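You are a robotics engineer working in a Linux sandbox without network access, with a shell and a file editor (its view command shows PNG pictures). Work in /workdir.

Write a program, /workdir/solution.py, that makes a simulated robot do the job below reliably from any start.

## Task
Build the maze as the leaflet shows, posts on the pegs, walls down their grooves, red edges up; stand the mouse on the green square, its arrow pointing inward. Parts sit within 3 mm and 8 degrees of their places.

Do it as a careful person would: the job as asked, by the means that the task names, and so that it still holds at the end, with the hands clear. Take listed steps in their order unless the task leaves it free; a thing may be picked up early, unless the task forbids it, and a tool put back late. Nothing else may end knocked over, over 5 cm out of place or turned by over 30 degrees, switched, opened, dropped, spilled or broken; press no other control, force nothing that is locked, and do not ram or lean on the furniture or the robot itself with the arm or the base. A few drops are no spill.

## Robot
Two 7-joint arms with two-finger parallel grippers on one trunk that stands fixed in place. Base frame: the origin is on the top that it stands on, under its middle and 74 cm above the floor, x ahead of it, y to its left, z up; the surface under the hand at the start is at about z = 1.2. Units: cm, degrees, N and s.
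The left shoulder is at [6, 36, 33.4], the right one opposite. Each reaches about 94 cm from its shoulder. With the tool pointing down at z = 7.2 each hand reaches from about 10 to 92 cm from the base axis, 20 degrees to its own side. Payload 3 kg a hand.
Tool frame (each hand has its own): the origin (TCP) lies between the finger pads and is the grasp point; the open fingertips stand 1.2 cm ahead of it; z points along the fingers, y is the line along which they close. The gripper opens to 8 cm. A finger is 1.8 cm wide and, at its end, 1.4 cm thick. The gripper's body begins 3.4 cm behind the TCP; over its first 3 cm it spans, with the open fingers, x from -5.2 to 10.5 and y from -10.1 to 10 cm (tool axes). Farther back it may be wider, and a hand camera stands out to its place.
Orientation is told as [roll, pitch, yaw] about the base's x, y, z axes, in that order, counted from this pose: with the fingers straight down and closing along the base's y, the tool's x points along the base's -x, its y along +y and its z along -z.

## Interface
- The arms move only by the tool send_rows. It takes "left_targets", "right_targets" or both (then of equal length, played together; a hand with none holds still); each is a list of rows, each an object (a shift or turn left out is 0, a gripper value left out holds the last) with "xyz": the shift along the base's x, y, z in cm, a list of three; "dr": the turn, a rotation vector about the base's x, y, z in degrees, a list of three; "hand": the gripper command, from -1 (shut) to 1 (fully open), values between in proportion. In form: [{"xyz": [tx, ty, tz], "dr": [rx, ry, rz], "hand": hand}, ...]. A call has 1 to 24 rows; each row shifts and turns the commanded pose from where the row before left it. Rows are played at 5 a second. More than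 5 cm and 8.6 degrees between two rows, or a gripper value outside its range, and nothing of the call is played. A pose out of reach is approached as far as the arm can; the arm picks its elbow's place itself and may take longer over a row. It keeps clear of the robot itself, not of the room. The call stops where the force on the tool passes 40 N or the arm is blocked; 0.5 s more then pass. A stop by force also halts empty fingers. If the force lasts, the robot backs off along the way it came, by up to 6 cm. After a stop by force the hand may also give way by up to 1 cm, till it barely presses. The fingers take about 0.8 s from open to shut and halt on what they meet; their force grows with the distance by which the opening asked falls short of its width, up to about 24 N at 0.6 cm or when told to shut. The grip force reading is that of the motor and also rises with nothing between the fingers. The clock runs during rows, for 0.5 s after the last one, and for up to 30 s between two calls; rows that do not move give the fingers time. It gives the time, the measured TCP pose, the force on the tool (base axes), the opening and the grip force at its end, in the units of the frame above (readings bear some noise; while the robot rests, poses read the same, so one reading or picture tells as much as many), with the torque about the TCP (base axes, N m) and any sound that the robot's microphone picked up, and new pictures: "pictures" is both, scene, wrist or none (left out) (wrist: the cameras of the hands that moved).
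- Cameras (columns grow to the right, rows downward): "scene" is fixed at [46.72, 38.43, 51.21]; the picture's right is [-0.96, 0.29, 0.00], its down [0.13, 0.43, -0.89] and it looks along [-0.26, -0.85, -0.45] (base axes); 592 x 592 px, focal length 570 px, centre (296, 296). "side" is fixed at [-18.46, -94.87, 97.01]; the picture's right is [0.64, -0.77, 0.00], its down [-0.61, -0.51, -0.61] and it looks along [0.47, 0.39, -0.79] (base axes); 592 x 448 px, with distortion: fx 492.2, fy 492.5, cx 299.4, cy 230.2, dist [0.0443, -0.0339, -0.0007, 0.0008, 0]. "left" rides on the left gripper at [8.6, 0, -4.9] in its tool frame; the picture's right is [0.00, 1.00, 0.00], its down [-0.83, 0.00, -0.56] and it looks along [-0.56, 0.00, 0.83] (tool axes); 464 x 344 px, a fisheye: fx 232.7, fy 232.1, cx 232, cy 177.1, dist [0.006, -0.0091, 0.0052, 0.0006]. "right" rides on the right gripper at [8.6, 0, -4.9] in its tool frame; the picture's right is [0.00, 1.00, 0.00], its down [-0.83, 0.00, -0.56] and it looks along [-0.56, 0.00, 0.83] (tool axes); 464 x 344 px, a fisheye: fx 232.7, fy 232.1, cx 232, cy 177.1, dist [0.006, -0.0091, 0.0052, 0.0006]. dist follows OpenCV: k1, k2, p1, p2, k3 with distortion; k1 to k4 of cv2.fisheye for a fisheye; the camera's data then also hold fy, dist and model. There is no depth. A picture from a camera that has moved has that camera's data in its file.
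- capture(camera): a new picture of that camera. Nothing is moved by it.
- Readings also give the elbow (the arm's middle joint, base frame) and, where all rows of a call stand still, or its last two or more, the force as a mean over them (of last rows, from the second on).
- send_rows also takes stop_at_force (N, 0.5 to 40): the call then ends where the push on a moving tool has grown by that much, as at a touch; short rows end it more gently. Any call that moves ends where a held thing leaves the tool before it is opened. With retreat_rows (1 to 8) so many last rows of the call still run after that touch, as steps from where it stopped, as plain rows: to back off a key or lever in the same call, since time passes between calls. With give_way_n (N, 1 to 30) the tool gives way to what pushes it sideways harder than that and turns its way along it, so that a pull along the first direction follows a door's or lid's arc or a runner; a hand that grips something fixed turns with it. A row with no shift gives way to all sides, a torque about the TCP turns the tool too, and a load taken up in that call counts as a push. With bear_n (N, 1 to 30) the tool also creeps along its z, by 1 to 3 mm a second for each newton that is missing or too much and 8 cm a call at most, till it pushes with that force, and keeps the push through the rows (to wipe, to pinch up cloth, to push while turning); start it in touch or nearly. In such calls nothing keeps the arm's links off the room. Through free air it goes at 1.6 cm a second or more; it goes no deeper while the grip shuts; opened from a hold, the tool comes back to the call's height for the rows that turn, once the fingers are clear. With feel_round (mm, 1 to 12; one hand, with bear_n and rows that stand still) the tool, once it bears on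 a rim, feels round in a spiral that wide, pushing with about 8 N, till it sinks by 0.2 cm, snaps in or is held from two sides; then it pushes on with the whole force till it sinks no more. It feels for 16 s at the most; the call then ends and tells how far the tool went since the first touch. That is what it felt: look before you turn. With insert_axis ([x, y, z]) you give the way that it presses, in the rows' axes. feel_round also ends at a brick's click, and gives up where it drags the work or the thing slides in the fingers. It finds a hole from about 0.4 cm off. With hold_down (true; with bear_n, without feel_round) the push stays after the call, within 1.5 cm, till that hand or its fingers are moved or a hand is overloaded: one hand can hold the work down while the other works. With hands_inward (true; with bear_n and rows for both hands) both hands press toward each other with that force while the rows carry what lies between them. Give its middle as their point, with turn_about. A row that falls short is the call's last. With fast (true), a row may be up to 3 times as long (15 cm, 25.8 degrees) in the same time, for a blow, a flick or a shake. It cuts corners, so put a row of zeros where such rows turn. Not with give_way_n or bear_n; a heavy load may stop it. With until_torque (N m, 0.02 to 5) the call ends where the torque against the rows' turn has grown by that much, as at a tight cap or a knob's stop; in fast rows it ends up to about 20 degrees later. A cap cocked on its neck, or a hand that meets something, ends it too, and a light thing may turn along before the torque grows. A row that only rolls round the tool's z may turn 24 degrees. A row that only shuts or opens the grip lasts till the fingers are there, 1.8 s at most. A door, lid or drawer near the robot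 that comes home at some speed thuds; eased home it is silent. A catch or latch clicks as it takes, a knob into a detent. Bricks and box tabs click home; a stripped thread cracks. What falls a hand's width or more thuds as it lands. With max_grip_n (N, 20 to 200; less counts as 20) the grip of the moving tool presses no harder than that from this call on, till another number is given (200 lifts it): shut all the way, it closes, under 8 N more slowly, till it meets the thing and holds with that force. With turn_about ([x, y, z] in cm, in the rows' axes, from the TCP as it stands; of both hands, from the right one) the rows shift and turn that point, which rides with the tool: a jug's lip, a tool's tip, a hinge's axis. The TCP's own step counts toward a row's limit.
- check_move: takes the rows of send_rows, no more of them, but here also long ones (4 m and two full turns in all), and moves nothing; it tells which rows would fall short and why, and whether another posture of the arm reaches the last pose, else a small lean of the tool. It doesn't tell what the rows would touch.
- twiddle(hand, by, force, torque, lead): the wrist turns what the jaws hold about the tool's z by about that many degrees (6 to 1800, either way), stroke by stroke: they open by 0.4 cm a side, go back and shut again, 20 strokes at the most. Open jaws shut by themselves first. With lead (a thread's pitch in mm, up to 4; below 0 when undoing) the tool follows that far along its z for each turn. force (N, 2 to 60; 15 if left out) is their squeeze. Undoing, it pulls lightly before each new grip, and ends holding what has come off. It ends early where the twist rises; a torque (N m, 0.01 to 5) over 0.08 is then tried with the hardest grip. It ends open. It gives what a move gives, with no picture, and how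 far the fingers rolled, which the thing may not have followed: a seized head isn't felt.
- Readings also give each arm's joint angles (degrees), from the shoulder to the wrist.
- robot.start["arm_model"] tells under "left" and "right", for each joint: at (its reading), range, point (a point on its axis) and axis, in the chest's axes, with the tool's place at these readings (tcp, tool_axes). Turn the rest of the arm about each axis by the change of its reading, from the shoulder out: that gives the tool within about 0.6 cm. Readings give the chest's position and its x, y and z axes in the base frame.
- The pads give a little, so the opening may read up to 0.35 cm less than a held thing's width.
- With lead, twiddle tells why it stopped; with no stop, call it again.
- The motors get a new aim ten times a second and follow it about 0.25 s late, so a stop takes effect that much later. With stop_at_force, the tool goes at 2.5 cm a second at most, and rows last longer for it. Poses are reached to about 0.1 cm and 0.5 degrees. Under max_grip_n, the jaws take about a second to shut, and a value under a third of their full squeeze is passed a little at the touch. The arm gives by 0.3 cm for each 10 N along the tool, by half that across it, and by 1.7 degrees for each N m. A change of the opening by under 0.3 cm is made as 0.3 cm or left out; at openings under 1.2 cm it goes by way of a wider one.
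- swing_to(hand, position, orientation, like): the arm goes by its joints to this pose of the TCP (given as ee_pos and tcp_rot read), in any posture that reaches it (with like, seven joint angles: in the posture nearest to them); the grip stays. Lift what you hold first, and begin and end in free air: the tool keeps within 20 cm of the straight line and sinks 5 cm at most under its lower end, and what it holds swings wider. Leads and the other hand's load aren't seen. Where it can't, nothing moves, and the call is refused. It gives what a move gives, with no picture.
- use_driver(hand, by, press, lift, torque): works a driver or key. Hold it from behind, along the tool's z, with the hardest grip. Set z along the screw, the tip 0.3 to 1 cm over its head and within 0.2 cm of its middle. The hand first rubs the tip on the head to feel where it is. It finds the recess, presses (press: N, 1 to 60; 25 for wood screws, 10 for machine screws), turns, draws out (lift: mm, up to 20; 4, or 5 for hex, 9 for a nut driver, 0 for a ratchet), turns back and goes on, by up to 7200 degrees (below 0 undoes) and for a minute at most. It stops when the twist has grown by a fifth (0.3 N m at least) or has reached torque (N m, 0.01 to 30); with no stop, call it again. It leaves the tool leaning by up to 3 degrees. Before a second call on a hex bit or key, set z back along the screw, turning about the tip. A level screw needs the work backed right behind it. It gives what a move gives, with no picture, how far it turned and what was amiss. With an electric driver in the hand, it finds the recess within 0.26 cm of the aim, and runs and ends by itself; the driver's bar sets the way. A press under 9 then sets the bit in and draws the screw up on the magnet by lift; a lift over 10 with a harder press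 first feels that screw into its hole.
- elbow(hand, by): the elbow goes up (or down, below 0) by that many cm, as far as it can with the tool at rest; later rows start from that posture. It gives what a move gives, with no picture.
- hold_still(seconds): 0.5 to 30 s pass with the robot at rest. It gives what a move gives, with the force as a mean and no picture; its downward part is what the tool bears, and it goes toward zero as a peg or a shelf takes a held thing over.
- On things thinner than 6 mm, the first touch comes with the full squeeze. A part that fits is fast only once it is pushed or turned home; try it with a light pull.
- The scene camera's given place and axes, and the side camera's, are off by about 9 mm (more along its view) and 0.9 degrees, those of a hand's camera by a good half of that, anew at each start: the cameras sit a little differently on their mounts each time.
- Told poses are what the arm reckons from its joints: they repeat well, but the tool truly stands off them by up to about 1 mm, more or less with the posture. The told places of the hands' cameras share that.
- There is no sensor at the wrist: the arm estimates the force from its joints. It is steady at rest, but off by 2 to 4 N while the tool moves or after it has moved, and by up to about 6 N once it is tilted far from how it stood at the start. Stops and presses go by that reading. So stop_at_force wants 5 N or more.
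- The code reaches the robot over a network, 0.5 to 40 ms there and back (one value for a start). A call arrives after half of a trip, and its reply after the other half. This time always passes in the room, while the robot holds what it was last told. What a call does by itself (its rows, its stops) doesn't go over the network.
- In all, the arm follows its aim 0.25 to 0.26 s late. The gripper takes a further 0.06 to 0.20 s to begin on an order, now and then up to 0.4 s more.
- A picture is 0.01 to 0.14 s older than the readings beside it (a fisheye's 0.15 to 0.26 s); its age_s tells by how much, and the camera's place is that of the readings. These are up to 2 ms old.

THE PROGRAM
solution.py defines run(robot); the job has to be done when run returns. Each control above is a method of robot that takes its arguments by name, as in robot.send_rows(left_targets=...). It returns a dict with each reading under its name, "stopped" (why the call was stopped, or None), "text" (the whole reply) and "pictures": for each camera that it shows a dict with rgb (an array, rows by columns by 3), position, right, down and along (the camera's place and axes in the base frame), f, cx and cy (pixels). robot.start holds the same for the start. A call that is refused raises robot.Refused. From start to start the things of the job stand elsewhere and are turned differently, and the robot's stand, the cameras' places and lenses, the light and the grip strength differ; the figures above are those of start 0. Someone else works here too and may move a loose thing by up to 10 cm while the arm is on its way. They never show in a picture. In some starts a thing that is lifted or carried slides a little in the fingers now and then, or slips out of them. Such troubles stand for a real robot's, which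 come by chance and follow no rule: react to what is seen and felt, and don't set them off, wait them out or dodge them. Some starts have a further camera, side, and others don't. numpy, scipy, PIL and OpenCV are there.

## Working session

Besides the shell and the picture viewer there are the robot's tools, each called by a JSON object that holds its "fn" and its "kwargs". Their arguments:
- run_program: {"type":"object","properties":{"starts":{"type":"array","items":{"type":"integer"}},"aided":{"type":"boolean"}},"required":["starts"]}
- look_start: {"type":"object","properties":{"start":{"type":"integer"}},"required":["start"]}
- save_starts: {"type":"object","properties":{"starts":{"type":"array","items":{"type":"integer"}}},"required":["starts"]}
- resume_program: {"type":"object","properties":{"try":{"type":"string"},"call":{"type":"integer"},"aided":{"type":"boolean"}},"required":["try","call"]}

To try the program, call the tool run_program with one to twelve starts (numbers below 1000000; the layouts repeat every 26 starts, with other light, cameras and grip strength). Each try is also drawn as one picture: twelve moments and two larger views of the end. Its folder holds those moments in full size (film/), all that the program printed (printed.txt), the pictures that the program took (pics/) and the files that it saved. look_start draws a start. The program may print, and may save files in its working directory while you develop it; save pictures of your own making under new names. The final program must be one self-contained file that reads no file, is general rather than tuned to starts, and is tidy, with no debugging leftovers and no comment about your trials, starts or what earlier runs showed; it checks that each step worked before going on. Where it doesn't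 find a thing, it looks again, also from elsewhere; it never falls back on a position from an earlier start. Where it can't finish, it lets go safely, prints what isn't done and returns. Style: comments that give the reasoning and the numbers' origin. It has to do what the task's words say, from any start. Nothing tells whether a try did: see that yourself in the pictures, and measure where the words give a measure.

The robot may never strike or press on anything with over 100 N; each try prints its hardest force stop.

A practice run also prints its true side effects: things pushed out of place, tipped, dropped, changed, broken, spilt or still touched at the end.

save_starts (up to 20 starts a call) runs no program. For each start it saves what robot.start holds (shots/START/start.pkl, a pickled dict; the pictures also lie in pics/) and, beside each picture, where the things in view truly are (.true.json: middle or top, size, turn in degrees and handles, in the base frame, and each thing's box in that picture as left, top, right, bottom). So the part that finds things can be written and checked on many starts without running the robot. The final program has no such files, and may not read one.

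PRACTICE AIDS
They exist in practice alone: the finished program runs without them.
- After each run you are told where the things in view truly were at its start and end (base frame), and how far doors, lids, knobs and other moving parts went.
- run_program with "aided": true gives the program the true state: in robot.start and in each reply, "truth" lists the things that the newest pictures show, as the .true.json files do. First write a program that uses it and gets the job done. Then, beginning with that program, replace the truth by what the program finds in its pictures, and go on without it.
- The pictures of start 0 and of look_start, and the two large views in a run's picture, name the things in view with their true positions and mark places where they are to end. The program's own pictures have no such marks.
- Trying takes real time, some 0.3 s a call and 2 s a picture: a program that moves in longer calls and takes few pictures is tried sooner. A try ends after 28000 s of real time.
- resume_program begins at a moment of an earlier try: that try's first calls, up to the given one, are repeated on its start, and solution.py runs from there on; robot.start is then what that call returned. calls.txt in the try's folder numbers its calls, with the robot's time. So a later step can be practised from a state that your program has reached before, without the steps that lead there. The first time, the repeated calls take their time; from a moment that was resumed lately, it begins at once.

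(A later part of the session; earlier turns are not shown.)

```bash
cd /workdir; cat src/05_dev.py src/10_geometry.py src/20_kit.py src/30_view.py
```

```text
import pickle as _pickle, time as _time #DEV
_N=[0]; _T0=_time.process_time(); _F=[] #DEV
def _out(*a): #DEV
    if not _F: _F.append(open('log.txt','w')) #DEV
    print(*a, file=_F[0], flush=True) #DEV
def note(*a): _out('  #', *a) #DEV
def log(name, arm): #DEV
    r, s = arm.reading, arm.side #DEV
    _out(f"    {r['t']:.1f} {s[0]} {name} {r[s+'_ee_pos']} {r[s+'_tcp_rot']} F{r[s+'_wrist_force']} w{r[s+'_grip_width']} g{r[s+'_finger_force']} j{[round(x) for x in r[s+'_joint angles']]}", ('STOP ' + r['stopped'][:230]) if r['stopped'] else '') #DEV
    if any(w in r['text'] for w in ('thud', 'click', 'crack', 'microphone', 'sound', 'heard')): _out('    TEXT', r['text'][-300:].replace('\n', ' | '), [k for k in r if 'right' not in k and 'left' not in k]) #DEV
def keep(view, picture, arm): #DEV
    _N[0] += 1 #DEV
    _pickle.dump({'pic': picture, 'tool': view.tool, 'mount': view.mount, 'opening': view.opening, 'side': arm.side, 'held': arm.held and (arm.held.kind, arm.held.frame), 'reading': {k: v for k, v in arm.reading.items() if k != 'pictures'}}, open(f'v{_N[0]:03d}.pkl', 'wb')) #DEV
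    _out(f'  # view v{_N[0]:03d} cpu {_time.process_time()-_T0:.0f}') #DEV
def dump(name, *a): #DEV
    _pickle.dump([[{'pic': {'rgb': v.rgb, 'f': v.focal[0], 'fy': v.focal[1], 'cx': v.centre[0], 'cy': v.centre[1], 'dist': list(v.lens[-2::-1])}, 'tool': v.tool, 'mount': v.mount, 'opening': v.opening} for v in a[0]], *a[1:]], open(f'{name}{_N[0]:03d}.pkl', 'wb')) #DEV
import faulthandler as _fh, signal as _sig #DEV
_W=open('watchdog.txt','w') if __name__!='devlib' else None #DEV
_fh.dump_traceback_later(5400, exit=True, file=_W) #DEV
def _cpu(*a): raise RuntimeError('cpu watchdog') #DEV
try: _sig.signal(_sig.SIGPROF,_cpu); _sig.setitimer(_sig.ITIMER_PROF,2000) #DEV
except Exception as _e: print('no cpu watchdog',_e) #DEV
import contextlib
import functools
import itertools

import cv2
import numpy as np
from scipy.optimize import least_squares
from scipy.spatial.transform import Rotation


# ---------------------------------------------------------------------------
# Poses: 4 x 4 matrices; lengths in cm, angles in degrees
# ---------------------------------------------------------------------------

def pose(rotation=np.eye(3), place=(0, 0, 0)):
    matrix = np.eye(4)
    matrix[:3, :3], matrix[:3, 3] = rotation, place
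    return matrix


def shift(x=0.0, y=0.0, z=0.0):
    return pose(place=(x, y, z))


def turn(axis, angle):
    return pose(Rotation.from_euler(axis, angle, degrees=True).as_matrix())


def inv(matrix):
    return pose(matrix[:3, :3].T, -matrix[:3, :3].T @ matrix[:3, 3])


def apply(matrix, points):
    return np.asarray(points, float) @ matrix[:3, :3].T + matrix[:3, 3]


def twist(six):
    """The pose of a shift (3 numbers) and a rotation vector (3 numbers)."""
    return pose(Rotation.from_rotvec(six[3:], degrees=True).as_matrix(), six[:3])


def untwist(matrix):
    return np.r_[matrix[:3, 3], Rotation.from_matrix(matrix[:3, :3]).as_rotvec(degrees=True)]


def angle_between(first, second):
    return norm(untwist(inv(first) @ second)[3:])


def flat(x, y, yaw, z=0.0):
    """An upright pose."""
    return shift(x, y, z) @ turn('z', yaw)


def yaw_of(matrix):
    return np.degrees(np.arctan2(matrix[1, 0], matrix[0, 0]))


def norm(vector):
    return np.linalg.norm(vector, axis=-1)


def apart(first, second):
    """The level distance between two poses."""
    return norm(first[:2, 3] - second[:2, 3])


DOWN = pose(np.diag([-1.0, 1.0, -1.0]))  # the tool at roll = pitch = yaw = 0


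class Boxes:
    """A set of boxes, each given as (pose, lowest corner, highest corner)."""

    def __init__(self, boxes):
        self.list = list(boxes)
        frames = [inv(frame @ pose(place=np.add(low, high) / 2)) for frame, low, high in self.list]
        self.frames = np.reshape(frames, (-1, 4, 4))
        self.half = np.reshape([np.subtract(high, low) / 2 for _, low, high in self.list], (-1, 3))

    def _local(self, points):
        stacked = points @ self.frames[:, :3, :3].reshape(-1, 3).T
        return stacked.reshape(points.shape[:-1] + (len(self.list), 3)) + self.frames[:, :3, 3]

    def distance(self, points):
        """From each point to the nearest box (below 0 inside one)."""
        beyond = np.abs(self._local(points)) - self.half
        signed = norm(np.maximum(beyond, 0)) + np.minimum(beyond.max(-1), 0)
        return signed.min(-1, initial=np.inf)

    def hide(self, eye, points, grow):
        """Which points lie behind a box; a box that holds the point itself does not count."""
        start, end, half = self._local(eye), self._local(points), self.half + grow
        with np.errstate(divide='ignore', invalid='ignore'):
            first, second = (-half - start) / (end - start), (half - start) / (end - start)
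        enter, leave = np.minimum(first, second).max(-1), np.maximum(first, second).min(-1)
        return ((enter < leave) & (leave > 0) & (leave < 1)).any(-1)


# ---------------------------------------------------------------------------
# The kit, as measured in calibrated close-ups
# ---------------------------------------------------------------------------
# A part's frame lies in the middle of its foot, z up, x along a wall or along
# the mouse's arrow. The board's frame lies on the table under its middle, with
# x away from the open side.

PITCH = 9.6       # from peg to peg
FLOOR = 1.2       # the board's top over the table
HEIGHT = 3.6      # of posts and walls
PEG = (0.25, 2.2)  # half width, height
CAP = 0.16        # how far the red reaches down the sides
HALF = {'post': (0.8, 0.8), 'wall': (4.25, 0.5), 'mouse': (2.85, 2.3)}  # with tongues and wheels
TALL = {'post': HEIGHT, 'wall': HEIGHT, 'mouse': 2.1}
WALL_BODY = 3.9   # half length of a wall without its tongues
SQUARE = 3.9      # half side of the green and of the chequered square
# The block between the mouse's wheels bears a white label with the arrow.
BLOCK_AT, BLOCK_HALF = -1.47, 1.18
ARROW = [(-2.25, -0.25), (-1.65, -0.25), (-1.65, -0.72), (-0.8, 0), (-1.65, 0.72), (-1.65, 0.25), (-2.25, 0.25)]
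ALIKE = {'post': (0, 90, 180, 270), 'wall': (0, 180), 'mouse': (0,)}  # turns that change nothing

# The leaflet's steps 2 to 6. A node is (column, row), counted as in its plan
# "from above": column 0 to 4 from the left, row 0 to 3 from the open side.
LEAFLET = [
    [('post', (column, row)) for row in (2, 1) for column in (1, 2, 3)],
    [('wall', (3, 2), (3, 3)), ('wall', (2, 2), (3, 2)), ('wall', (2, 1), (2, 2))],
    [('wall', (1, 1), (1, 2)), ('wall', (1, 0), (1, 1)), ('wall', (3, 1), (4, 1))],
    [('wall', (1, 0), (2, 0)), ('wall', (2, 0), (3, 0)), ('wall', (3, 0), (4, 0))],
    [('mouse', (0.5, 0.5))],
]
# What its step 1 shows as standing already: the rim's posts and three of its sides.
RIM = ([('post', (column, row)) for column in range(5) for row in range(4)
        if column in (0, 4) or row in (0, 3)]
       + [('wall', (column, 3), (column + 1, 3)) for column in range(4)]
       + [('wall', (column, row), (column, row + 1)) for column in (0, 4) for row in range(3)])
GREEN_CELL, CHEQUERED_CELL = (0.5, 0.5), (3.5, 2.5)


def node(column, row):
    return np.array([(row - 1.5) * PITCH, (2 - column) * PITCH, FLOOR])


def seat(slot):
    """Where the part of a slot stands, in the board's frame."""
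    ends = [node(*end) for end in slot[1:]]
    along = ends[-1] - ends[0]
    return pose(place=np.mean(ends, 0)) @ turn('z', np.degrees(np.arctan2(along[1], along[0])))


def box_of(kind, frame):
    half_x, half_y = HALF[kind]
    return frame, (-half_x, -half_y, 0), (half_x, half_y, TALL[kind])


def solids(kind, frame):
    """A part as boxes; the mouse's are its circuit board with the chips, and its block with the wheels."""
    if kind != 'mouse':
        return [box_of(kind, frame)]
    half_x, half_y = HALF[kind]
    return [(frame, (-half_x, -2, 0), (half_x, 2, 0.7)),
            (frame, (BLOCK_AT - BLOCK_HALF, -half_y, 0), (BLOCK_AT + BLOCK_HALF, half_y, TALL[kind]))]


def cloud(kind):
    """Points about 0.25 cm apart all through a part."""
    return np.vstack([list(itertools.product(*(np.linspace(a, b, int((b - a) / 0.25) + 2) for a, b in zip(low, high))))
                      for _, low, high in solids(kind, np.eye(4))])


CLOUD = {kind: cloud(kind) for kind in HALF}
X, Y, Z, NONE = *np.eye(3), np.zeros(3)


def middle_of(kind, frame):
    return apply(frame, TALL[kind] / 2 * Z)


def nearest_alike(kind, frame, other):
    """Of the poses in which a part looks as it does at frame, the one turned least from other."""
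    return min((frame @ turn('z', angle) for angle in ALIKE[kind]), key=lambda each: angle_between(each, other))


def laid_flat(kind, frame, floor=0.0):
    """The nearest pose in which a part rests squarely on a floor; a wall does not stand on its tongue."""
    normals = [sign * axis for axis in (X, Y, Z)[kind == 'wall':] for sign in (1, -1)]
    up = max((frame[:3, :3] @ normal for normal in normals), key=lambda normal: normal[2])
    level = pose(Rotation.align_vectors([Z], [up])[0].as_matrix() @ frame[:3, :3])
    x, y, _ = middle_of(kind, frame) - middle_of(kind, level)
    return shift(x, y, floor - apply(level, CLOUD[kind])[:, 2].min()) @ level


# What falls across an edge: redness, green or yellow, whiteness; or the shade changes either way.
RED, PRINT, PALE, SHADE = range(4)
EDGE = np.dtype([('point', float, 3), ('along', float, 3), ('out', float, 3),
                 ('front', float, 3), ('back', float, 3), ('channel', int)])


def edge(middle, along, offsets, out, front, back, channel):
    """Samples of an edge. The channel's value falls toward out; the edge shows
    where the face with normal front looks at the camera and back does not."""
    return np.array([(middle + offset * along, along, out, front, back, channel)
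                     for offset in offsets], EDGE)


def moved(edges, frame):
    result = edges.copy()
    result['point'] = apply(frame, edges['point'])
    for field in ('along', 'out', 'front', 'back'):
        result[field] = edges[field] @ frame[:3, :3].T
    return result


def sides(kind):
    """A part's four sides: normal, direction, distance, and where to sample
    them, clear of the corners, the grooves and the tongues."""
    for sign in (1, -1):
        if kind == 'post':
            legs = (-0.62, -0.5, -0.38, 0.38, 0.5, 0.62)
            yield sign * X, Y, HALF[kind][0], legs
            yield sign * Y, X, HALF[kind][1], legs
        else:
            yield sign * X, Y, WALL_BODY, (-0.36, -0.3, 0.3, 0.36)
            yield sign * Y, X, HALF[kind][1], np.linspace(-3.6, 3.6, 13)


def cap_edges(kind):
    """The outline of a part's red cap."""
    edges = []
    for normal, along, reach, offsets in sides(kind):
        top = normal * reach + HEIGHT * Z
        edges.append(edge(top, along, offsets, normal + Z, Z, normal, RED))
        edges.append(edge(top - CAP * Z, along, offsets, normal - Z, normal, NONE, RED))
    return np.concatenate(edges)


def body_edges(kind):
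    """The outline of a part's white body: its foot and its upright corners."""
    edges = []
    for normal, along, reach, offsets in sides(kind):
        edges.append(edge(normal * reach, along, offsets, normal - Z, normal, NONE, PALE))
        width = WALL_BODY if kind == 'wall' and along is X else HALF[kind][1]
        for side in (along, -along):
            edges.append(edge(normal * reach + side * width, Z, np.linspace(0.3, 3.0, 7),
                              normal + side, normal, side, PALE))
    return np.concatenate(edges)


def shade_edges(kind):
    """The same edges for a part that lies anyhow: they show as soon as one of their two faces does."""
    edges = body_edges(kind)
    edges['channel'] = SHADE
    foot = edges[edges['back'].any(1) == 0]
    foot['front'], foot['back'] = -Z, foot['front'].copy()
    edges['back'][edges['front'][:, 1] != 0] = NONE
    return np.concatenate([edges, foot])


def square_edges(middle, half, count, channel=PRINT):
    offsets = np.linspace(0.3 - half, half - 0.3, count)
    return [edge(middle + out * half, np.cross(Z, out), offsets, out, Z, NONE, channel)
            for out in (X, -X, Y, -Y)]


def label_edges():
    """The outlines of the mouse's label and of its arrow."""
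    top = TALL['mouse'] * Z
    edges = square_edges(BLOCK_AT * X + top, BLOCK_HALF, 7, PALE)
    corners = np.c_[ARROW, np.zeros(len(ARROW))] + top
    for first, second in zip(corners, np.roll(corners, -1, 0)):
        length = norm(second - first)
        along = (second - first) / length
        offsets = (-0.2, 0, 0.2) if length > 1 else (0,)
        edges.append(edge((first + second) / 2, along, offsets, np.cross(along, Z), Z, NONE, RED))
    return np.concatenate(edges)


def board_edges():
    """The edges that are fixed to the board: the rim's caps and the printed squares."""
    edges = []
    for slot in RIM:
        cap = moved(cap_edges(slot[0]), seat(slot))
        neighbours = Boxes(box_of(other[0], seat(other)) for other in RIM if other != slot)
        edges.append(cap[neighbours.distance(cap['point']) > 0.11])
    edges += square_edges(node(*GREEN_CELL), SQUARE, 12)
    for i, j in itertools.product(range(4), repeat=2):
        if (i + j) % 2 == 0:
            middle = node(*CHEQUERED_CELL) + np.array([i - 1.5, j - 1.5, 0]) * SQUARE / 2
            edges += square_edges(middle, SQUARE / 4, 3)
    return np.concatenate(edges)


TOP_EDGES = {'post': cap_edges('post'), 'wall': cap_edges('wall'), 'mouse': label_edges()}
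ALL_EDGES = {kind: top if kind == 'mouse' else np.concatenate([top, body_edges(kind)])
             for kind, top in TOP_EDGES.items()}
FALLEN_EDGES = {kind: np.concatenate([TOP_EDGES[kind], shade_edges(kind)]) for kind in ('post', 'wall')}
BOARD_EDGES = board_edges()


# ---------------------------------------------------------------------------
# Pictures of a hand's camera, and fitting edges to them
# ---------------------------------------------------------------------------

def camera_pose(picture):
    axes = np.array([picture['right'], picture['down'], picture['along']]).T
    return pose(Rotation.from_matrix(axes).as_matrix(), picture['position'])


def tint(rgb):
    """A channel that is 0 on wood and on all greys, high on red, low on green and yellow.

    Wood and greys span a plane in colour space, about 1.12 R - 2 G + 0.91 B = 0.
    It is fitted anew to follow the colour cast, and held near that by a weak pull."""
    usual = np.array([1.12, -2.0, 0.91]) / norm(np.array([1.12, -2.0, 0.91]))
    colours, normal = rgb[::3, ::3].reshape(-1, 3).astype(float), usual
    for _ in range(6):
        weight = 1 / (1 + (colours @ normal / 2.5) ** 2) ** 2
        moment = (colours.T * weight) @ colours + 2e4 * (np.eye(3) - np.outer(usual, usual))
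        normal = np.linalg.eigh(moment)[1][:, 0]
    return (rgb @ (normal * -2 / normal[1])).astype(np.float32)


def finger_boxes(tool, opening):
    """The fingers thicken from 1.4 cm at the pad to 2.6 cm at the root."""
    return [(tool @ turn('z', side), (-1.0, opening / 2, low), (1.0, opening / 2 + thick, high))
            for side in (0, 180) for low, high, thick in ((-0.6, 1.2, 1.4), (-3.4, -0.6, 2.6))]


class View:
    """A fisheye picture with the pose of the tool that took it."""

    def __init__(self, picture, tool, mount, opening):
        self.rgb, self.tool, self.mount, self.opening = picture['rgb'], tool, mount, opening
        self.focal = np.array([picture['f'], picture['fy']])
        self.centre = np.array([picture['cx'], picture['cy']])
        self.lens = np.r_[picture['dist'][::-1], 1]
        self.colours = cv2.GaussianBlur(self.rgb, (0, 0), 0.8).astype(float).transpose(2, 0, 1)
        self.tint = tint(self.rgb)
        blue = self.rgb[..., 2].astype(np.float32)
        # The tint is cut off just past 0, or a cap would seem wider beside the green square.
        self.channels = {RED: np.maximum(self.tint, -3), PRINT: np.maximum(-self.tint, -3), PALE: blue, SHADE: blue}
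        # Even small, blurred caps reach a tint of 30; wood and blue stay under 12.
        self.reds = (cv2.GaussianBlur(self.tint, (0, 0), 0.8) > 20).astype(np.uint8)
        # The image circle leaves the corners black.
        self.lit = cv2.erode(cv2.morphologyEx((self.rgb.max(2) > 6).astype(np.uint8), cv2.MORPH_CLOSE,
                                              np.ones((9, 9))), np.ones((7, 7)))

    @property
    def camera(self):
        return self.tool @ self.mount

    def pixels(self, points):
        """Where points, given in the camera's frame, show."""
        across = np.hypot(points[..., 0], points[..., 1]) + 1e-12
        angle = np.arctan2(across, points[..., 2])
        bent = angle * np.polyval(self.lens, np.minimum(angle, 1.3) ** 2) / across
        return points[..., :2] * bent[..., None] * self.focal + self.centre

    def scale(self, frame):
        """Pixels to the cm at a thing."""
        return self.focal[0] / norm(frame[:3, 3] - self.camera[:3, 3])

    def project(self, points):
        return self.pixels(apply(inv(self.camera), points))

    def onto(self, pixels, height):
        """Where the rays of these pixels meet a level plane."""
        bent = (np.asarray(pixels) - self.centre) / self.focal
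        radius = angle = norm(bent) + 1e-12
        for _ in range(4):
            angle = radius / np.polyval(self.lens, np.minimum(angle, 1.3) ** 2)
        rays = np.concatenate([bent * (np.sin(angle) / radius)[..., None], np.cos(angle)[..., None]], -1)
        rays, eye = rays @ self.camera[:3, :3].T, self.camera[:3, 3]
        return eye + rays * ((height - eye[2]) / np.minimum(rays[..., 2:], -1e-3))

    def patches(self, mask, height):
        """The connected patches of a mask, laid on a level plane: for each its
        pose (x along its length), its length and its width."""
        _, labels, stats, _ = cv2.connectedComponentsWithStats(mask.astype(np.uint8) & self.lit)
        for label in np.flatnonzero(stats[1:, cv2.CC_STAT_AREA] >= 8) + 1:
            points = self.onto(np.argwhere(labels == label)[:, ::-1], height)[:, :2]
            (x, y), (length, width), yaw = cv2.minAreaRect(points.astype(np.float32))
            yield flat(x, y, yaw + 90 * (width > length)), max(length, width), min(length, width)

    @staticmethod
    def sample(image, pixels):
        pixels = pixels.astype(np.float32)
        return cv2.remap(image, pixels[..., 0], pixels[..., 1], cv2.INTER_LINEAR)

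    def hand(self):
        """What shows of the hand itself: its fingers, and its body along the picture's lower edge."""
        return finger_boxes(self.tool, self.opening) + [(self.tool, (-2.2, -10.1, -11), (2.2, 10.1, -3.4))]

    def shows(self, points, blockers):
        """Which points lie within the picture with nothing before them."""
        seen = apply(inv(self.camera), points)
        inside = (seen[:, 2] > 0) & (self.sample(self.lit, self.pixels(seen)[None])[0] > 0)
        return inside & ~Boxes(self.hand() + list(blockers)).hide(self.camera[:3, 3], points, 0.12)

    def covered(self, pixels, boxes, grow):
        """Which of these pixels show one of the boxes."""
        result, ends = np.zeros(len(pixels), bool), self.onto(pixels, -1)
        for box in boxes:
            result |= Boxes([box]).hide(self.camera[:3, 3], ends, grow)
        return result

    def trace(self, edges, frame, reach, blockers=()):
        """Looks for the edges of a thing at frame, up to reach pixels to either side.

        Returns the samples found, as (points in the thing's frame, pixels, normals
        in the picture), and how many should have shown."""
        to_camera = inv(self.camera) @ frame
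        seen = moved(edges, to_camera)
        points = seen['point']
        # A white face seen edge on, within 7 degrees, is too thin to show.
        grazing = 0.12 * norm(points) * (edges['channel'] >= PALE)
        keep = ((points * seen['front']).sum(1) < -grazing) & ((points * seen['back']).sum(1) >= 0)
        keep &= self.shows(apply(frame, edges['point']), blockers)
        at = self.pixels(points)
        along = self.pixels(points + 0.01 * seen['along']) - at
        normal = np.c_[-along[:, 1], along[:, 0]] / (norm(along)[:, None] + 1e-12)
        normal *= np.sign(((self.pixels(points + 0.01 * seen['out']) - at) * normal).sum(1))[:, None]
        steps = np.arange(-reach - 2, reach + 2.01, 0.25)
        lines = at[:, None] + steps[:, None] * normal[:, None]
        keep &= self.sample(self.lit, lines).all(1)
        if not keep.any():
            return (np.zeros((0, 3)), np.zeros((0, 2)), np.zeros((0, 2))), 0
        edges, at, normal, lines = edges[keep], at[keep], normal[keep], lines[keep]
        channel = edges['channel'][:, None]
        change = np.diff(np.choose(channel, [self.sample(image, lines) for image in self.channels.values()]))
        # The steepest fall, nearer ones preferred; then the centre of the fall round it.
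        fall, middles = np.where(channel == SHADE, np.abs(change), np.maximum(-change, 0)), (steps[1:] + steps[:-1]) / 2
        smooth = cv2.GaussianBlur(fall, (9, 1), 2) * np.exp(-0.5 * (middles / reach) ** 2)
        found = middles[np.where(np.abs(middles) <= reach, smooth, 0).argmax(1)]
        for _ in range(3):
            weight = fall * np.clip(4.5 - 2 * np.abs(middles - found[:, None]), 0, 1)
            found = (weight * middles).sum(1) / (weight.sum(1) + 1e-6)
        # The grain is under 2 grey levels; the kit's edges fall by 30 and more.
        good = (weight.sum(1) > 16) & (np.abs(found) < reach)
        return (edges['point'][good], (at + found[:, None] * normal)[good], normal[good]), len(edges)

    def misses(self, traced, to_camera):
        """By how many pixels the traced samples miss, with the thing at this pose in the camera's frame."""
        points, pixels, normals = traced
        return ((self.pixels(apply(to_camera, points)) - pixels) * normals).sum(1)


def solve(misses, start, spread, scale):
    """Robust least squares: misses(x) in pixels, good to about scale; x is
    expected within spread of 0."""
    x, spread = np.array(start, float), np.asarray(spread, float)
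    for _ in range(5):
        miss = misses(x)
        slope = np.array([(misses(x + step) - miss) / 1e-3 for step in np.eye(len(x)) * 1e-3])
        weight = 1 / (1 + (miss / scale) ** 2) ** 2 / scale ** 2
        x -= np.linalg.solve((slope * weight) @ slope.T + np.diag(spread ** -2.0),
                             (slope * weight) @ miss + x / spread ** 2)
    return x


def fit(views, edges, frame, spread, reaches, blockers=()):
    """Moves a thing from frame, by about spread at the most along and about its
    own axes, till its edges meet the pictures'. Returns its pose and the share
    of the edge samples that then lie within 0.7 pixels."""
    def misses(x):
        return np.concatenate([view.misses(traced, inv(view.camera) @ frame @ twist(x))
                               for view, (traced, _) in zip(views, traces)])

    x = np.zeros(6)
    for reach in reaches:
        traces = [view.trace(edges, frame @ twist(x), reach, blockers) for view in views]
        x = solve(misses, x, spread, max(0.4, reach / 2.5))
    return frame @ twist(x), (np.abs(misses(x)) < 0.7).sum() / max(sum(due for _, due in traces), 8)
```

```bash
cd /workdir; cat src/40_arm.py src/50_room.py
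```

```text
# ---------------------------------------------------------------------------
# An arm: its joints, its shape and its moves
# ---------------------------------------------------------------------------

class Failed(Exception):
    """A step did not work; the text says which."""


class Stuck(Failed):
    """No step is possible with what is known."""


class Slipped(Failed):
    """A part has left the fingers at this pose."""

    def __init__(self, kind, frame):
        super().__init__(f'a {kind} slipped out of the fingers')
        self.kind, self.frame = kind, frame


class Held:
    """A part in a hand: the grip, the opening that the fingers read on it, and its pose in
    the tool's frame, both as expected and as last seen."""

    def __init__(self, grip, width):
        self.kind, self.grip, self.width = grip.kind, grip, width
        self.expected = self.frame = inv(grip.holding)
        self.offers = 0  # how often it was held out to the other hand


def about(axis, angles):
    """Rotation matrices about y or z for an array of angles in radians."""
    cos, sin, zero = np.cos(angles), np.sin(angles), np.zeros_like(angles)
    rows = ([cos, -sin, zero, sin, cos, zero, zero, zero, zero + 1] if axis == 'z' else
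            [cos, zero, sin, zero, zero + 1, zero, -sin, zero, cos])
    return np.stack(rows, -1).reshape(-1, 3, 3)


def balls(xs, ys, zs, radius, more=0):
    """Rows of x, y, z, the true radius, and the radius that the robot keeps off its own body."""
    return [(x, y, z, radius, radius + more) for x in xs for y in ys for z in zs]


# The hand in the tool's frame, from pictures of one hand by the other; what the robot adds was felt out with check_move.
BULK = np.array(
    balls((0,), np.linspace(-8, 8, 7), (-5.7, -8.6), 2.3)                             # the body
    + balls((-5.1,), (-1.2, 1.2), (-4.7, -7.8), 0.4, 0.5)                             # the box on its back
    + balls((9.3,), (0,), (-6.2,), 2.4) + balls((5.5,), (0,), (-7.6,), 1.2)           # the camera on its stalk
    + balls((0,), (0,), (-13.5, -19, -23), 4.6) + balls((0,), (-6.3,), (-13.5,), 2.6))  # the wrist
HAND = np.vstack([
    BULK,
    balls((-1.9, 1.9), np.linspace(-9.7, 9.7, 11), (-3.8,), 0.4, 0.2),  # the body's lower edges
    balls((-1.9, 1.9), (-9.7, 9.7), (-6,), 0.75, 0.1),                  # its ends
    balls((-1, 1), (-9.7, 9.7), (-11,), 0, 1)])                         # the corners over them


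# The same as boxes, 0.6 cm larger than life: body, back, camera and wrist.
HAND_BOXES = [((-2.9, -10.7, -11.5), (2.9, 10.7, -2.8)), ((-6.1, -2.2, -8.8), (0, 2.2, -3.7)),
              ((0, -3, -9.4), (12.3, 3, -3.2)), ((-5.2, -9.5, -28), (5.2, 5.2, -8.5))]


@functools.lru_cache(256)
def hand_balls(opening):
    """The hand with its fingers."""
    result = []
    for sign in (1, -1):
        for z, thick in ((1.0, 0.2), (1.0, 1.2), (0.2, 0.2), (0.2, 1.2), (-0.6, 0.2), (-0.6, 1.2), (-1.6, 1.8), (-2.6, 2.35)):
            result += balls((-0.7, 0, 0.7), (sign * (opening / 2 + thick),), (z,), 0.2, 0.7)
    return np.vstack([HAND, result])


def hands_apart(first, second):
    """The gap between two hands, each given as (the tool's pose, opening)."""
    gaps = []
    for (tool, opening), (other, other_opening) in ((first, second), (second, first)):
        boxes, shape = Boxes(finger_boxes(tool, opening) + [(tool, *box) for box in HAND_BOXES]), hand_balls(other_opening)
        gaps.append((boxes.distance(apply(other, shape[:, :3])) - shape[:, 3]).min())
    return min(gaps)


def part_balls(kind, frame):
    """A held part as balls; frame is its pose in the tool's frame."""
    (half_x, half_y), radius = HALF[kind], 0.3
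    result = np.array(balls(np.linspace(radius - half_x, half_x - radius, 2 + int(half_x)),
                            (radius - half_y, half_y - radius), (radius, TALL[kind] - radius), radius))
    result[:, :3] = apply(frame, result[:, :3])
    return result


class Arm:
    # Link lengths, as robot.start['arm_model'] tells them: shoulder to elbow, the
    # elbow's offset, elbow to wrist, the wrist's offset, wrist to TCP.
    UPPER, CROOK, FORE, OFFSET, HAND_LENGTH = 31.6, 8.25, 38.4, 8.8, 20.7
    # The balls of links(): wrist (2), forearm (4), elbow (3), upper arm (2), shoulder (2).
    LINK_RADII = np.array([4.8, 4.5, 3.5, 3.5, 6, 6, 5.7, 5.7, 5.7, 6, 6, 5.8, 5.8])

    def __init__(self, robot, side):
        self.robot, self.side, self.reading = robot, side, robot.hold_still(seconds=0.5)
        model = robot.start['arm_model'][side]
        self.shoulder = np.add(robot.start['chest position'], model['point'][0])
        self.range = np.array(model['range'])
        # The left arm counts its joints 1, 3, 5 and 7 the other way round.
        self.sense = np.where(np.arange(7) % 2, 1, np.sign(model['axis'][0][2]))
        self.told_mount = inv(self.tool) @ camera_pose(self.picture())
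        self.mount = self.told_mount  # until the camera is calibrated
        self.held = None

    # -- readings --

    @property
    def tool(self):
        return (pose(place=self.reading[self.side + '_ee_pos'])
                @ turn('xyz', self.reading[self.side + '_tcp_rot']) @ DOWN)

    @property
    def joints(self):
        return np.array(self.reading[self.side + '_joint angles'])

    @property
    def opening(self):
        return self.reading[self.side + '_grip_width']

    def read(self, reading):
        self.reading = reading
        if self.held and self.opening < self.held.width - 0.5:
            lost, self.held = self.held, None
            log('SLIPPED', self) #DEV
            raise Slipped(lost.kind, self.tool @ lost.frame)

    def shape(self):
        """The hand, its fingers and what they hold, as balls."""
        return np.vstack([hand_balls(self.opening)] + ([part_balls(self.held.kind, self.held.frame)] if self.held else []))

    # -- kinematics --

    def chain(self, postures):
        """For rows of joint angles: how five links are turned, where elbow and wrist are, and the tool's poses."""
        q = np.radians(np.atleast_2d(postures) * self.sense).T
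        root = about('z', q[0])
        upper = root @ about('y', q[1]) @ about('z', q[2])
        fore = upper @ about('y', q[3])
        wrist = fore @ about('z', q[4])
        hand = wrist @ about('y', q[5])
        elbow = self.shoulder + upper @ [self.CROOK, 0, self.UPPER]
        centre = elbow + fore @ [-self.CROOK, 0, self.FORE]
        tools = np.tile(np.eye(4), (q.shape[1], 1, 1))
        tools[:, :3, :3] = hand @ about('z', q[6])
        tools[:, :3, 3] = centre + hand @ [-self.OFFSET, 0, self.HAND_LENGTH]
        return root, upper, fore, wrist, hand, elbow, centre, tools

    def links(self, postures):
        """For rows of joint angles: the tool's poses and the middles of the links' balls."""
        root, upper, _, wrist, _, elbow, centre, tools = self.chain(postures)
        middles = ([centre + wrist @ at for at in ([0, 0, 0], [0, 7, 0], [0, 8, -9], [0, 6, -16], [0, 0, -24], [0, 0, -32])]
                   + [elbow + upper @ [0, y, 0] for y in (0, -5.5, 5.5)]
                   + [self.shoulder + upper @ [0, 0, z] for z in (22, 12)]
                   + [self.shoulder + root @ [0, y, 0] for y in (-7, 7)])
        return tools, np.stack(middles, 1)

    def freedom(self, postures):
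        """The Jacobian's least singular value, in m and radians. Under about 0.05 the
        joints have to race for a small move, and the robot refuses to carry things."""
        root, upper, fore, wrist, hand, elbow, centre, tools = self.chain(postures)
        axes = np.stack([root @ Z, root @ Y, upper @ Z, upper @ Y, fore @ Z, wrist @ Y, hand @ Z], 1)
        tcp = tools[:, :3, 3]
        levers = np.stack([tcp - point for point in [self.shoulder] * 3 + [elbow, centre, centre, tcp]], 1)
        jacobian = np.concatenate([np.cross(axes, levers) / 100, axes], -1)
        return np.sqrt(np.abs(np.linalg.eigvalsh(jacobian.transpose(0, 2, 1) @ jacobian)[:, 0]))

    def postures(self, tool):
        """All postures that reach a pose, one for each degree of joint 7 and each branch."""
        q7 = np.radians(np.arange(*self.range[6]) * self.sense[6])
        hand = tool[:3, :3] @ about('z', -q7)
        back = (self.shoulder - tool[:3, 3]) @ hand + [-self.OFFSET, 0, self.HAND_LENGTH]
        upper, fore = np.hypot(self.CROOK, self.UPPER), np.hypot(self.CROOK, self.FORE)
        found = []
        with np.errstate(invalid='ignore'):
            # The distance from wrist to shoulder sets the elbow, its direction joints 5 and 6.
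            q4 = (np.arccos((norm(back) ** 2 - upper ** 2 - fore ** 2) / (2 * upper * fore))
                  + np.arctan2(self.CROOK, self.UPPER) + np.arctan2(self.CROOK, self.FORE))
            seen = -(about('y', -q4) @ [self.CROOK, 0, self.UPPER] + [-self.CROOK, 0, self.FORE])
            lean = np.arcsin(-back[:, 1] / seen[:, 0])
            for q5, side in itertools.product((lean, np.pi - lean), (1, -1)):
                q6 = np.arctan2(seen[:, 0] * np.cos(q5), seen[:, 2]) - np.arctan2(back[:, 0], back[:, 2])
                rest = hand @ about('y', -q6) @ about('z', -q5) @ about('y', -q4)
                found.append(np.c_[np.arctan2(side * rest[:, 1, 2], side * rest[:, 0, 2]), side * np.arccos(rest[:, 2, 2]),
                                   np.arctan2(side * rest[:, 2, 1], -side * rest[:, 2, 0]), q4, q5, q6, q7])
            found = np.degrees(np.vstack(found)) * self.sense
            found[:, :6] = (found[:, :6] + 180) % 360 - 180
            # The elbow is straight at 27 degrees.
            return found[(self.play(found).min(1) > 1.5) & (found[:, 3] > 35)]

    def play(self, postures):
        """How far each joint is from its ends."""
        return np.minimum(postures - self.range[:, 0], self.range[:, 1] - postures)

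    # -- moves --

    def rows_to(self, target, stride):
        """Rows along the straight line from the measured pose to target."""
        tool = self.tool
        way, swing = target[:3, 3] - tool[:3, 3], untwist(target @ inv(tool))[3:]
        count = int(np.ceil(max(norm(way) / stride, norm(swing) / min(8, 5 * stride), 1)))
        return [{'xyz': (way / count).tolist(), 'dr': (swing / count).tolist()}] * count

    def play_rows(self, rows, **options):
        """Tells whether all rows were played."""
        for first in range(0, len(rows), 24):
            self.read(self.robot.send_rows(**{self.side + '_targets': rows[first:first + 24]}, **options))
            log('rows', self) #DEV
            if self.reading['stopped']:
                return False
        return True

    def can_reach(self, target):
        """Whether the robot itself finds the straight move to a pose clear."""
        row = {'xyz': (target[:3, 3] - self.tool[:3, 3]).tolist(), 'dr': untwist(target @ inv(self.tool))[3:].tolist()}
        text = self.robot.check_move(**{self.side + '_targets': [row]})['text']
        if 'short' in text: note('check_move:', text, self.joints.round().tolist(), target[:3, 3].round(1)) #DEV
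        return 'short' not in text

    def move(self, target, stride=2.0, **options):
        """A straight move; tells whether it got there."""
        return (self.play_rows(self.rows_to(target, stride), **options)
                and norm(self.tool[:3, 3] - target[:3, 3]) < 0.5)

    def settle(self, target):
        """Moves on till the readings meet target as well as the joints' friction lets them."""
        for _ in range(3):
            if norm(self.tool[:3, 3] - target[:3, 3]) < 0.05 and angle_between(self.tool, target) < 0.35:
                break
            if not self.move(target, 1.0, stop_at_force=10):
                raise Failed('the hand was held up where it should be free')

    def rise(self, height):
        """Straight up till the TCP is this high."""
        for _ in range(3):
            if self.tool[2, 3] < height - 0.5:
                self.move(shift(z=height - self.tool[2, 3]) @ self.tool, 1.5)

    def swing(self, posture, halvings=3):
        """Goes by the joints to a posture; tells whether it got there. The robot takes
        the halves of many a swing that it refuses whole, and the shortest as straight moves."""
        tool = self.links(posture)[0][0]
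        angles = Rotation.from_matrix((tool @ DOWN)[:3, :3]).as_euler('xyz', degrees=True)
        try:
            self.read(self.robot.swing_to(hand=self.side, position=tool[:3, 3].tolist(),
                                          orientation=angles.tolist(), like=list(map(float, posture))))
        except self.robot.Refused:
            note('REFUSED swing', self.side, self.joints.round().tolist(), np.round(posture).tolist(), tool[:3, 3].round(1), angles.round(), halvings) #DEV
            if halvings:
                return self.swing((self.joints + posture) / 2, halvings - 1) and self.swing(posture, halvings - 1)
            return self.can_reach(tool) and self.move(tool)
        log('swing(%d)' % np.abs(posture - self.joints).max(), self) #DEV
        if self.reading['stopped'] or norm(self.tool[:3, 3] - tool[:3, 3]) > 1:
            raise Failed(f'the {self.side} arm was stopped in a swing: {self.reading["stopped"]}')
        return True

    def jaws(self, opening):
        self.play_rows([{'hand': float(np.clip(opening / 4 - 1, -1, 1))}])

    def picture(self):
        return self.robot.capture(camera=self.side)['pictures'][self.side]

    def look(self):
        """A picture at rest: it is up to 0.26 s old, and the arm follows its aim as late."""
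        self.read(self.robot.hold_still(seconds=0.5))
        picture = self.picture()
        view = View(picture, camera_pose(picture) @ inv(self.told_mount), self.mount, self.opening)
        keep(view, picture, self) #DEV
        return view


# ---------------------------------------------------------------------------
# What is in the way, and ways round it
# ---------------------------------------------------------------------------

# The robot's camera mast (foot, plate and leaning pole) and the back of an arm's base.
MAST = [(np.eye(4), (-3.5, -3.5, 0), (3.5, 3.5, 8.5)), (np.eye(4), (-12, -2.9, 8.5), (7.2, 2.9, 10.5)),
        (shift(z=9) @ turn('y', -10), (-2.5, -2.5, 0), (2.5, 2.5, 90))]
BASE_BACK = (-15.5, -9.5, 0), (-4, 9.5, 7)
# Upright columns as the robot reckons them (felt out with check_move): radius, bottom, top.
MAST_FOOT, BASE_FOOT, BASE_NECK = (4.3, 0, 3.5), (7.9, 4.3, 15.0), (6.0, 0, 33.4)
# The board is screwed to a bench that stands in a corner of the room.
BOARD_AHEAD = 36.0                   # of the robot, give or take 2 cm
BENCH_BACK, BENCH_END = 39.0, -62.0  # from the board's middle
# Further along it stand a scrap tray, another kit and that kit's leaflet.
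NEIGHBOURS = [((-14, 57, 0), (4, 80, 5)), ((-14, 80, 0), (4, 150, 14)), ((5, 66, 0), (BENCH_BACK, 150, 27))]
# The leaflet leans back by 30 degrees; its frame lies in the middle of its lower edge.
LEAFLET_LEAN, LEAFLET_HALF, LEAFLET_LENGTH = 30.0, 21.5, 30.0
LEAFLET_FOOT = 18.0  # behind the board's middle, give or take a few cm


class Loose:
    """A part that is not built in yet, and from how far it was seen."""

    def __init__(self, kind, frame, seen_from=np.inf):
        self.kind, self.frame, self.seen_from = kind, frame, seen_from
        self.presses = 0  # how often it was pressed toward a seat
        self.escapes = 0  # how often a hand came for it in vain

    @property
    def upright(self):
        return self.frame[2, 2] > 0.998

    @property
    def standing(self):
        """Upright on the table or on the board's floor."""
        return self.upright and min(abs(self.frame[2, 3]), abs(self.frame[2, 3] - FLOOR)) < 0.05

    @property
    def middle(self):
        return middle_of(self.kind, self.frame)


class Room:
    """What is known to be where."""

    def __init__(self, arms):
        self.arms = arms
        self.board = None
        self.leaflet = None
        self.built = []    # slots
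        self.loose = []
        self.mishaps = []  # (arm, the tool's pose at which something went wrong)

    def things(self, without=()):
        """The board and all parts as boxes, but for the given slots and loose parts."""
        if self.board is None:
            return []
        half_x, half_y = 1.5 * PITCH + 1, 2 * PITCH + 1
        boxes = [(self.board, (-half_x, -half_y, 0), (half_x, half_y, FLOOR))]
        boxes += [box_of(slot[0], self.board @ seat(slot)) for slot in RIM + self.built if slot not in without]
        boxes += [(self.board @ seat(slot), (-PEG[0], -PEG[0], 0), (PEG[0], PEG[0], PEG[1])) for slot in LEAFLET[0]]
        return boxes + [box for part in self.loose if part not in without for box in solids(part.kind, part.frame)]

    def caps(self):
        """Boxes round all that is red and not a standing loose part."""
        tops = [box_of(slot[0], self.board @ seat(slot)) for slot in RIM + self.built]
        return ([(frame, (x, y, high[2] - CAP), high) for frame, (x, y, _), high in tops]
                + [box_of(part.kind, part.frame) for part in self.loose if not part.standing])

    def easel(self):
        """The leaflet's stand as a box; as wide as it may be while its place is not known."""
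        frame, half = self.leaflet, LEAFLET_HALF
        if frame is None:
            frame, half = ((shift(x=BOARD_AHEAD + LEAFLET_FOOT - 3), 200) if self.board is None else
                           (self.board @ shift(x=LEAFLET_FOOT - 1), LEAFLET_HALF + 6))
        return frame @ turn('y', LEAFLET_LEAN), (0, -half, 0), (16, half, LEAFLET_LENGTH)

    def blockers(self, looking=None):
        """The big things that may stand between an arm's camera and the table, as boxes."""
        boxes = MAST + [self.easel()]
        for arm in self.arms:
            boxes += [(shift(*arm.shoulder[:2]), (-6.5, -6.5, 0), (6.5, 6.5, arm.shoulder[2])), (shift(*arm.shoulder[:2]), *BASE_BACK)]
            middles = arm.links(arm.joints)[1][0]
            boxes += [(pose(place=middle), (-0.8 * radius,) * 3, (0.8 * radius,) * 3) for middle, radius in zip(middles, Arm.LINK_RADII)]
        if looking and looking.held:
            boxes.append(box_of(looking.held.kind, looking.tool @ looking.held.frame))
        return boxes

    def on_board(self, point):
        x, y, _ = apply(inv(self.board), point)
        return abs(x) < 1.5 * PITCH + 1.3 and abs(y) < 2 * PITCH + 1.3

    def on_table(self, point):
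        """Whether a place is on the bench near the board, but not on the board or under the leaflet."""
        x, y, _ = apply(inv(self.board), point)
        under_leaflet = Boxes([self.easel()]).distance(np.r_[point[:2], 1]) < 0
        return -45 < x < BENCH_BACK and BENCH_END < y < NEIGHBOURS[0][0][1] and not self.on_board(point) and not under_leaflet

    def floor(self, point):
        return FLOOR * self.on_board(point)

    def parked(self, arm):
        """A high posture, turned to the arm's own side as far as the room's wall lets it."""
        options = np.array([[q1, -25, 0, 120, 0, 85, np.clip(q1, -45, 0)] for q1 in range(-70, 1, 10)], float)
        end = -50 if self.board is None else self.board[1, 3] + BENCH_END
        return options[np.argmax(arm.links(options)[0][:, 1, 3] > end + 15)]


class Space:
    """The free space of one arm, with the other in a given posture.

    Gaps are what is left beyond a margin. The robot stops by itself 2 cm short of its own
    body, and keeps a wrist 5.5 cm farther from the other arm than that; the room's walls and
    the leaflet are known to about half of 1 cm."""
    OWN_MARGIN, WRIST_MARGIN, ROOM_MARGIN = 2.0, 5.5, 1.0

    def __init__(self, room, arm, other_posture, without=()):
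        self.room, self.arm = room, arm
        other = next(each for each in room.arms if each is not arm)
        tools, middles = other.links(other_posture)
        self.other = (np.vstack([middles[0], apply(tools[0], [(0, -6, -5), (0, 6, -5), (9, 0, -6), (0, 0, -14), (0, 0, -22)])]),
                      np.r_[Arm.LINK_RADII, 7, 7, 3, 7, 5])
        self.columns = [(np.zeros(2), *MAST_FOOT)] + [(each.shoulder[:2], *size) for each in room.arms for size in (BASE_FOOT, BASE_NECK)]
        self.backs = Boxes((shift(*each.shoulder[:2]), *BASE_BACK) for each in room.arms)
        self.furniture = Boxes(MAST + [room.easel()] + ([] if room.board is None else [(room.board, *box) for box in NEIGHBOURS]))
        self.things = Boxes(room.things(without))

    def _gap(self, points, radii):
        own = np.minimum(self.backs.distance(points), (norm(points[..., None, :] - self.other[0]) - self.other[1]).min(-1))
        for middle, radius, bottom, top in self.columns:
            across, over = norm(points[..., :2] - middle) - radius, np.maximum(points[..., 2] - top, bottom - points[..., 2])
            own = np.minimum(own, np.where(over > 0, np.hypot(np.maximum(across, 0), over), across))
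        x, y = (BOARD_AHEAD - 3, -np.inf) if self.room.board is None else self.room.board[:2, 3]
        room = np.minimum(self.furniture.distance(points), np.minimum(x + BENCH_BACK - points[..., 0], points[..., 1] - y - BENCH_END))
        return (np.minimum(own - self.OWN_MARGIN, room - self.ROOM_MARGIN) - radii).min(-1)

    def hand_gaps(self, tools, shape):
        """For poses of the tool: the gaps of these balls to the big things, to the parts and to the table."""
        points = np.einsum('nij,kj->nki', tools[:, :3, :3], shape[:, :3]) + tools[:, None, :3, 3]
        heights = points[..., 2] - shape[:, 3]
        near, gaps = heights < FLOOR + HEIGHT + 4, np.full(heights.shape, np.inf)
        gaps[near] = self.things.distance(points[near])
        return self._gap(points, shape[:, 4]), (gaps - shape[:, 3]).min(-1), heights.min(-1)

    def link_gaps(self, postures):
        """The gaps of the arm's links, and of its wrist and hand to its own shoulder."""
        tools, middles = self.arm.links(postures)
        radii = Arm.LINK_RADII
        gap = np.minimum(self._gap(middles[:, :10], radii[:10]), (middles[:, :10, 2] - radii[:10]).min(1) - 7)
        hand = np.einsum('nij,kj->nki', tools[:, :3, :3], BULK[:, :3]) + tools[:, None, :3, 3]
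        front, front_radii = np.concatenate([middles[:, :3], hand], 1), np.r_[radii[:3], BULK[:, 3]]
        own = (norm(front[:, :, None] - middles[:, None, 10:]) - front_radii[:, None] - radii[10:]).min((1, 2))
        other = (norm(middles[:, :1] - self.other[0]) - self.other[1]).min(1) - radii[0] - self.WRIST_MARGIN
        return np.minimum(gap, np.minimum(own, other) - self.OWN_MARGIN)

    def postures(self, tool):
        """The clear postures at a pose, and how awkward each is (about 1 for each fault)."""
        postures = self.arm.postures(tool)
        gap = self.link_gaps(postures)
        postures, gap = postures[gap > 0], gap[gap > 0]
        middles = self.arm.links(postures)[1]
        plane = np.cross(middles[:, 0] - self.arm.shoulder, Z)
        elbow_out = np.abs(((middles[:, 6] - self.arm.shoulder) * plane).sum(1)) / norm(plane)
        return postures, ((np.maximum(1 - self.arm.play(postures) / 15, 0) ** 2).sum(1) + elbow_out / 40
                          + np.maximum(1 - gap / 3, 0) + np.maximum(55 - postures[:, 3], 0) / 15
                          + np.maximum(30 - middles[:, 6, 2], 0) / 5 + np.maximum(2 - self.arm.freedom(postures) / 0.04, 0)
                          + 1.5 * (np.abs(postures[:, 4]) > 100))

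    def distrust(self, tool):
        """The cost of going again to where something went wrong; twice the very same is enough."""
        cost = 0
        for arm, old in self.room.mishaps:
            distance, angle = norm(old[:3, 3] - tool[:3, 3]), angle_between(old, tool)
            if arm is self.arm and distance < 4 and angle < 40:
                cost += 3 if distance < 1 and angle < 8 else 0.5
        return cost if cost < 6 else np.inf

    def descent(self, tools, shape, least=0.15):
        """For a line of poses from the lowest up: how awkward they are, and the
        postures at the highest from which the arm can follow them, best first."""
        big, *others = np.min(self.hand_gaps(np.array(tools), shape), 1)
        small = min(*others, 4)
        if big < 0 or min(others) < least or self.distrust(tools[0]) == np.inf:
            return np.inf, []
        postures, cost = self.postures(tools[0])
        for tool in tools[1:]:
            higher, higher_cost = self.postures(tool)
            change = np.abs(higher[:, None] - postures).max(-1)
            total = np.where(change < 30, np.maximum(cost, higher_cost[:, None]) + change / 100, np.inf).min(1, initial=np.inf)
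            postures, cost = higher[total < np.inf], total[total < np.inf]
        if not len(postures):
            return np.inf, []
        order = np.argsort(cost)
        order = order[cost[order] < cost.min() + 0.5]
        return cost.min() + max(1 - big / 2, 0) + max(1 - small / 0.6, 0) + self.distrust(tools[0]), postures[order]

    def route(self, start, goal, shape, detour, freedom):
        """Postures through which the arm swings clear from start to goal, or None.

        swing_to goes straight by the joints as long as the tool keeps within 20 cm of
        its line and sinks less than 5 cm, so longer legs are cut in halves."""
        def gaps(postures):
            big, small, height = self.hand_gaps(self.arm.links(postures)[0], shape)
            return np.array([np.minimum(big, self.link_gaps(postures)), small, height, self.arm.freedom(postures)]).min(1)

        def line(first, last):
            return np.linspace(first, last, 3 + int(np.abs(last - first).max() / 3))

        def clear(first, last):
            return (gaps(line(first, last)) > least).all()

        def legs(first, last):
            places = self.arm.links(line(first, last))[0][:, :3, 3]
            astray = norm(places - np.linspace(places[0], places[-1], len(places))).max()
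            if astray < 16 and places[:, 2].min() > min(places[0, 2], places[-1, 2]) - 3:
                return [last]
            return legs(first, (first + last) / 2) + legs((first + last) / 2, last)

        # The hand stays over parts that are not known yet, and nowhere comes closer to things than at its ends.
        least = np.minimum(gaps(np.array([start, goal])), (2, 3, HEIGHT + 2, freedom)) - (0.3, 0.3, 0.3, 0.005)
        if not detour and clear(start, goal):
            return legs(start, goal)
        dice = np.random.default_rng(detour)
        for spread, count in itertools.product((8, 16, 30, 50), (1, 2)):
            for _ in range(40):
                vias = np.linspace(start, goal, count + 2)[1:-1] + dice.normal(0, spread, 7) + dice.normal(0, spread / 2, (count, 7))
                path = [start, *np.clip(vias, self.arm.range[:, 0] + 8, self.arm.range[:, 1] - 8), goal]
                if np.min(path, 0)[3] > 35 and (gaps(np.array(path[1:-1])) > least).all() and all(map(clear, path, path[1:])):
                    return sum(map(legs, path, path[1:]), [])
        return None
```

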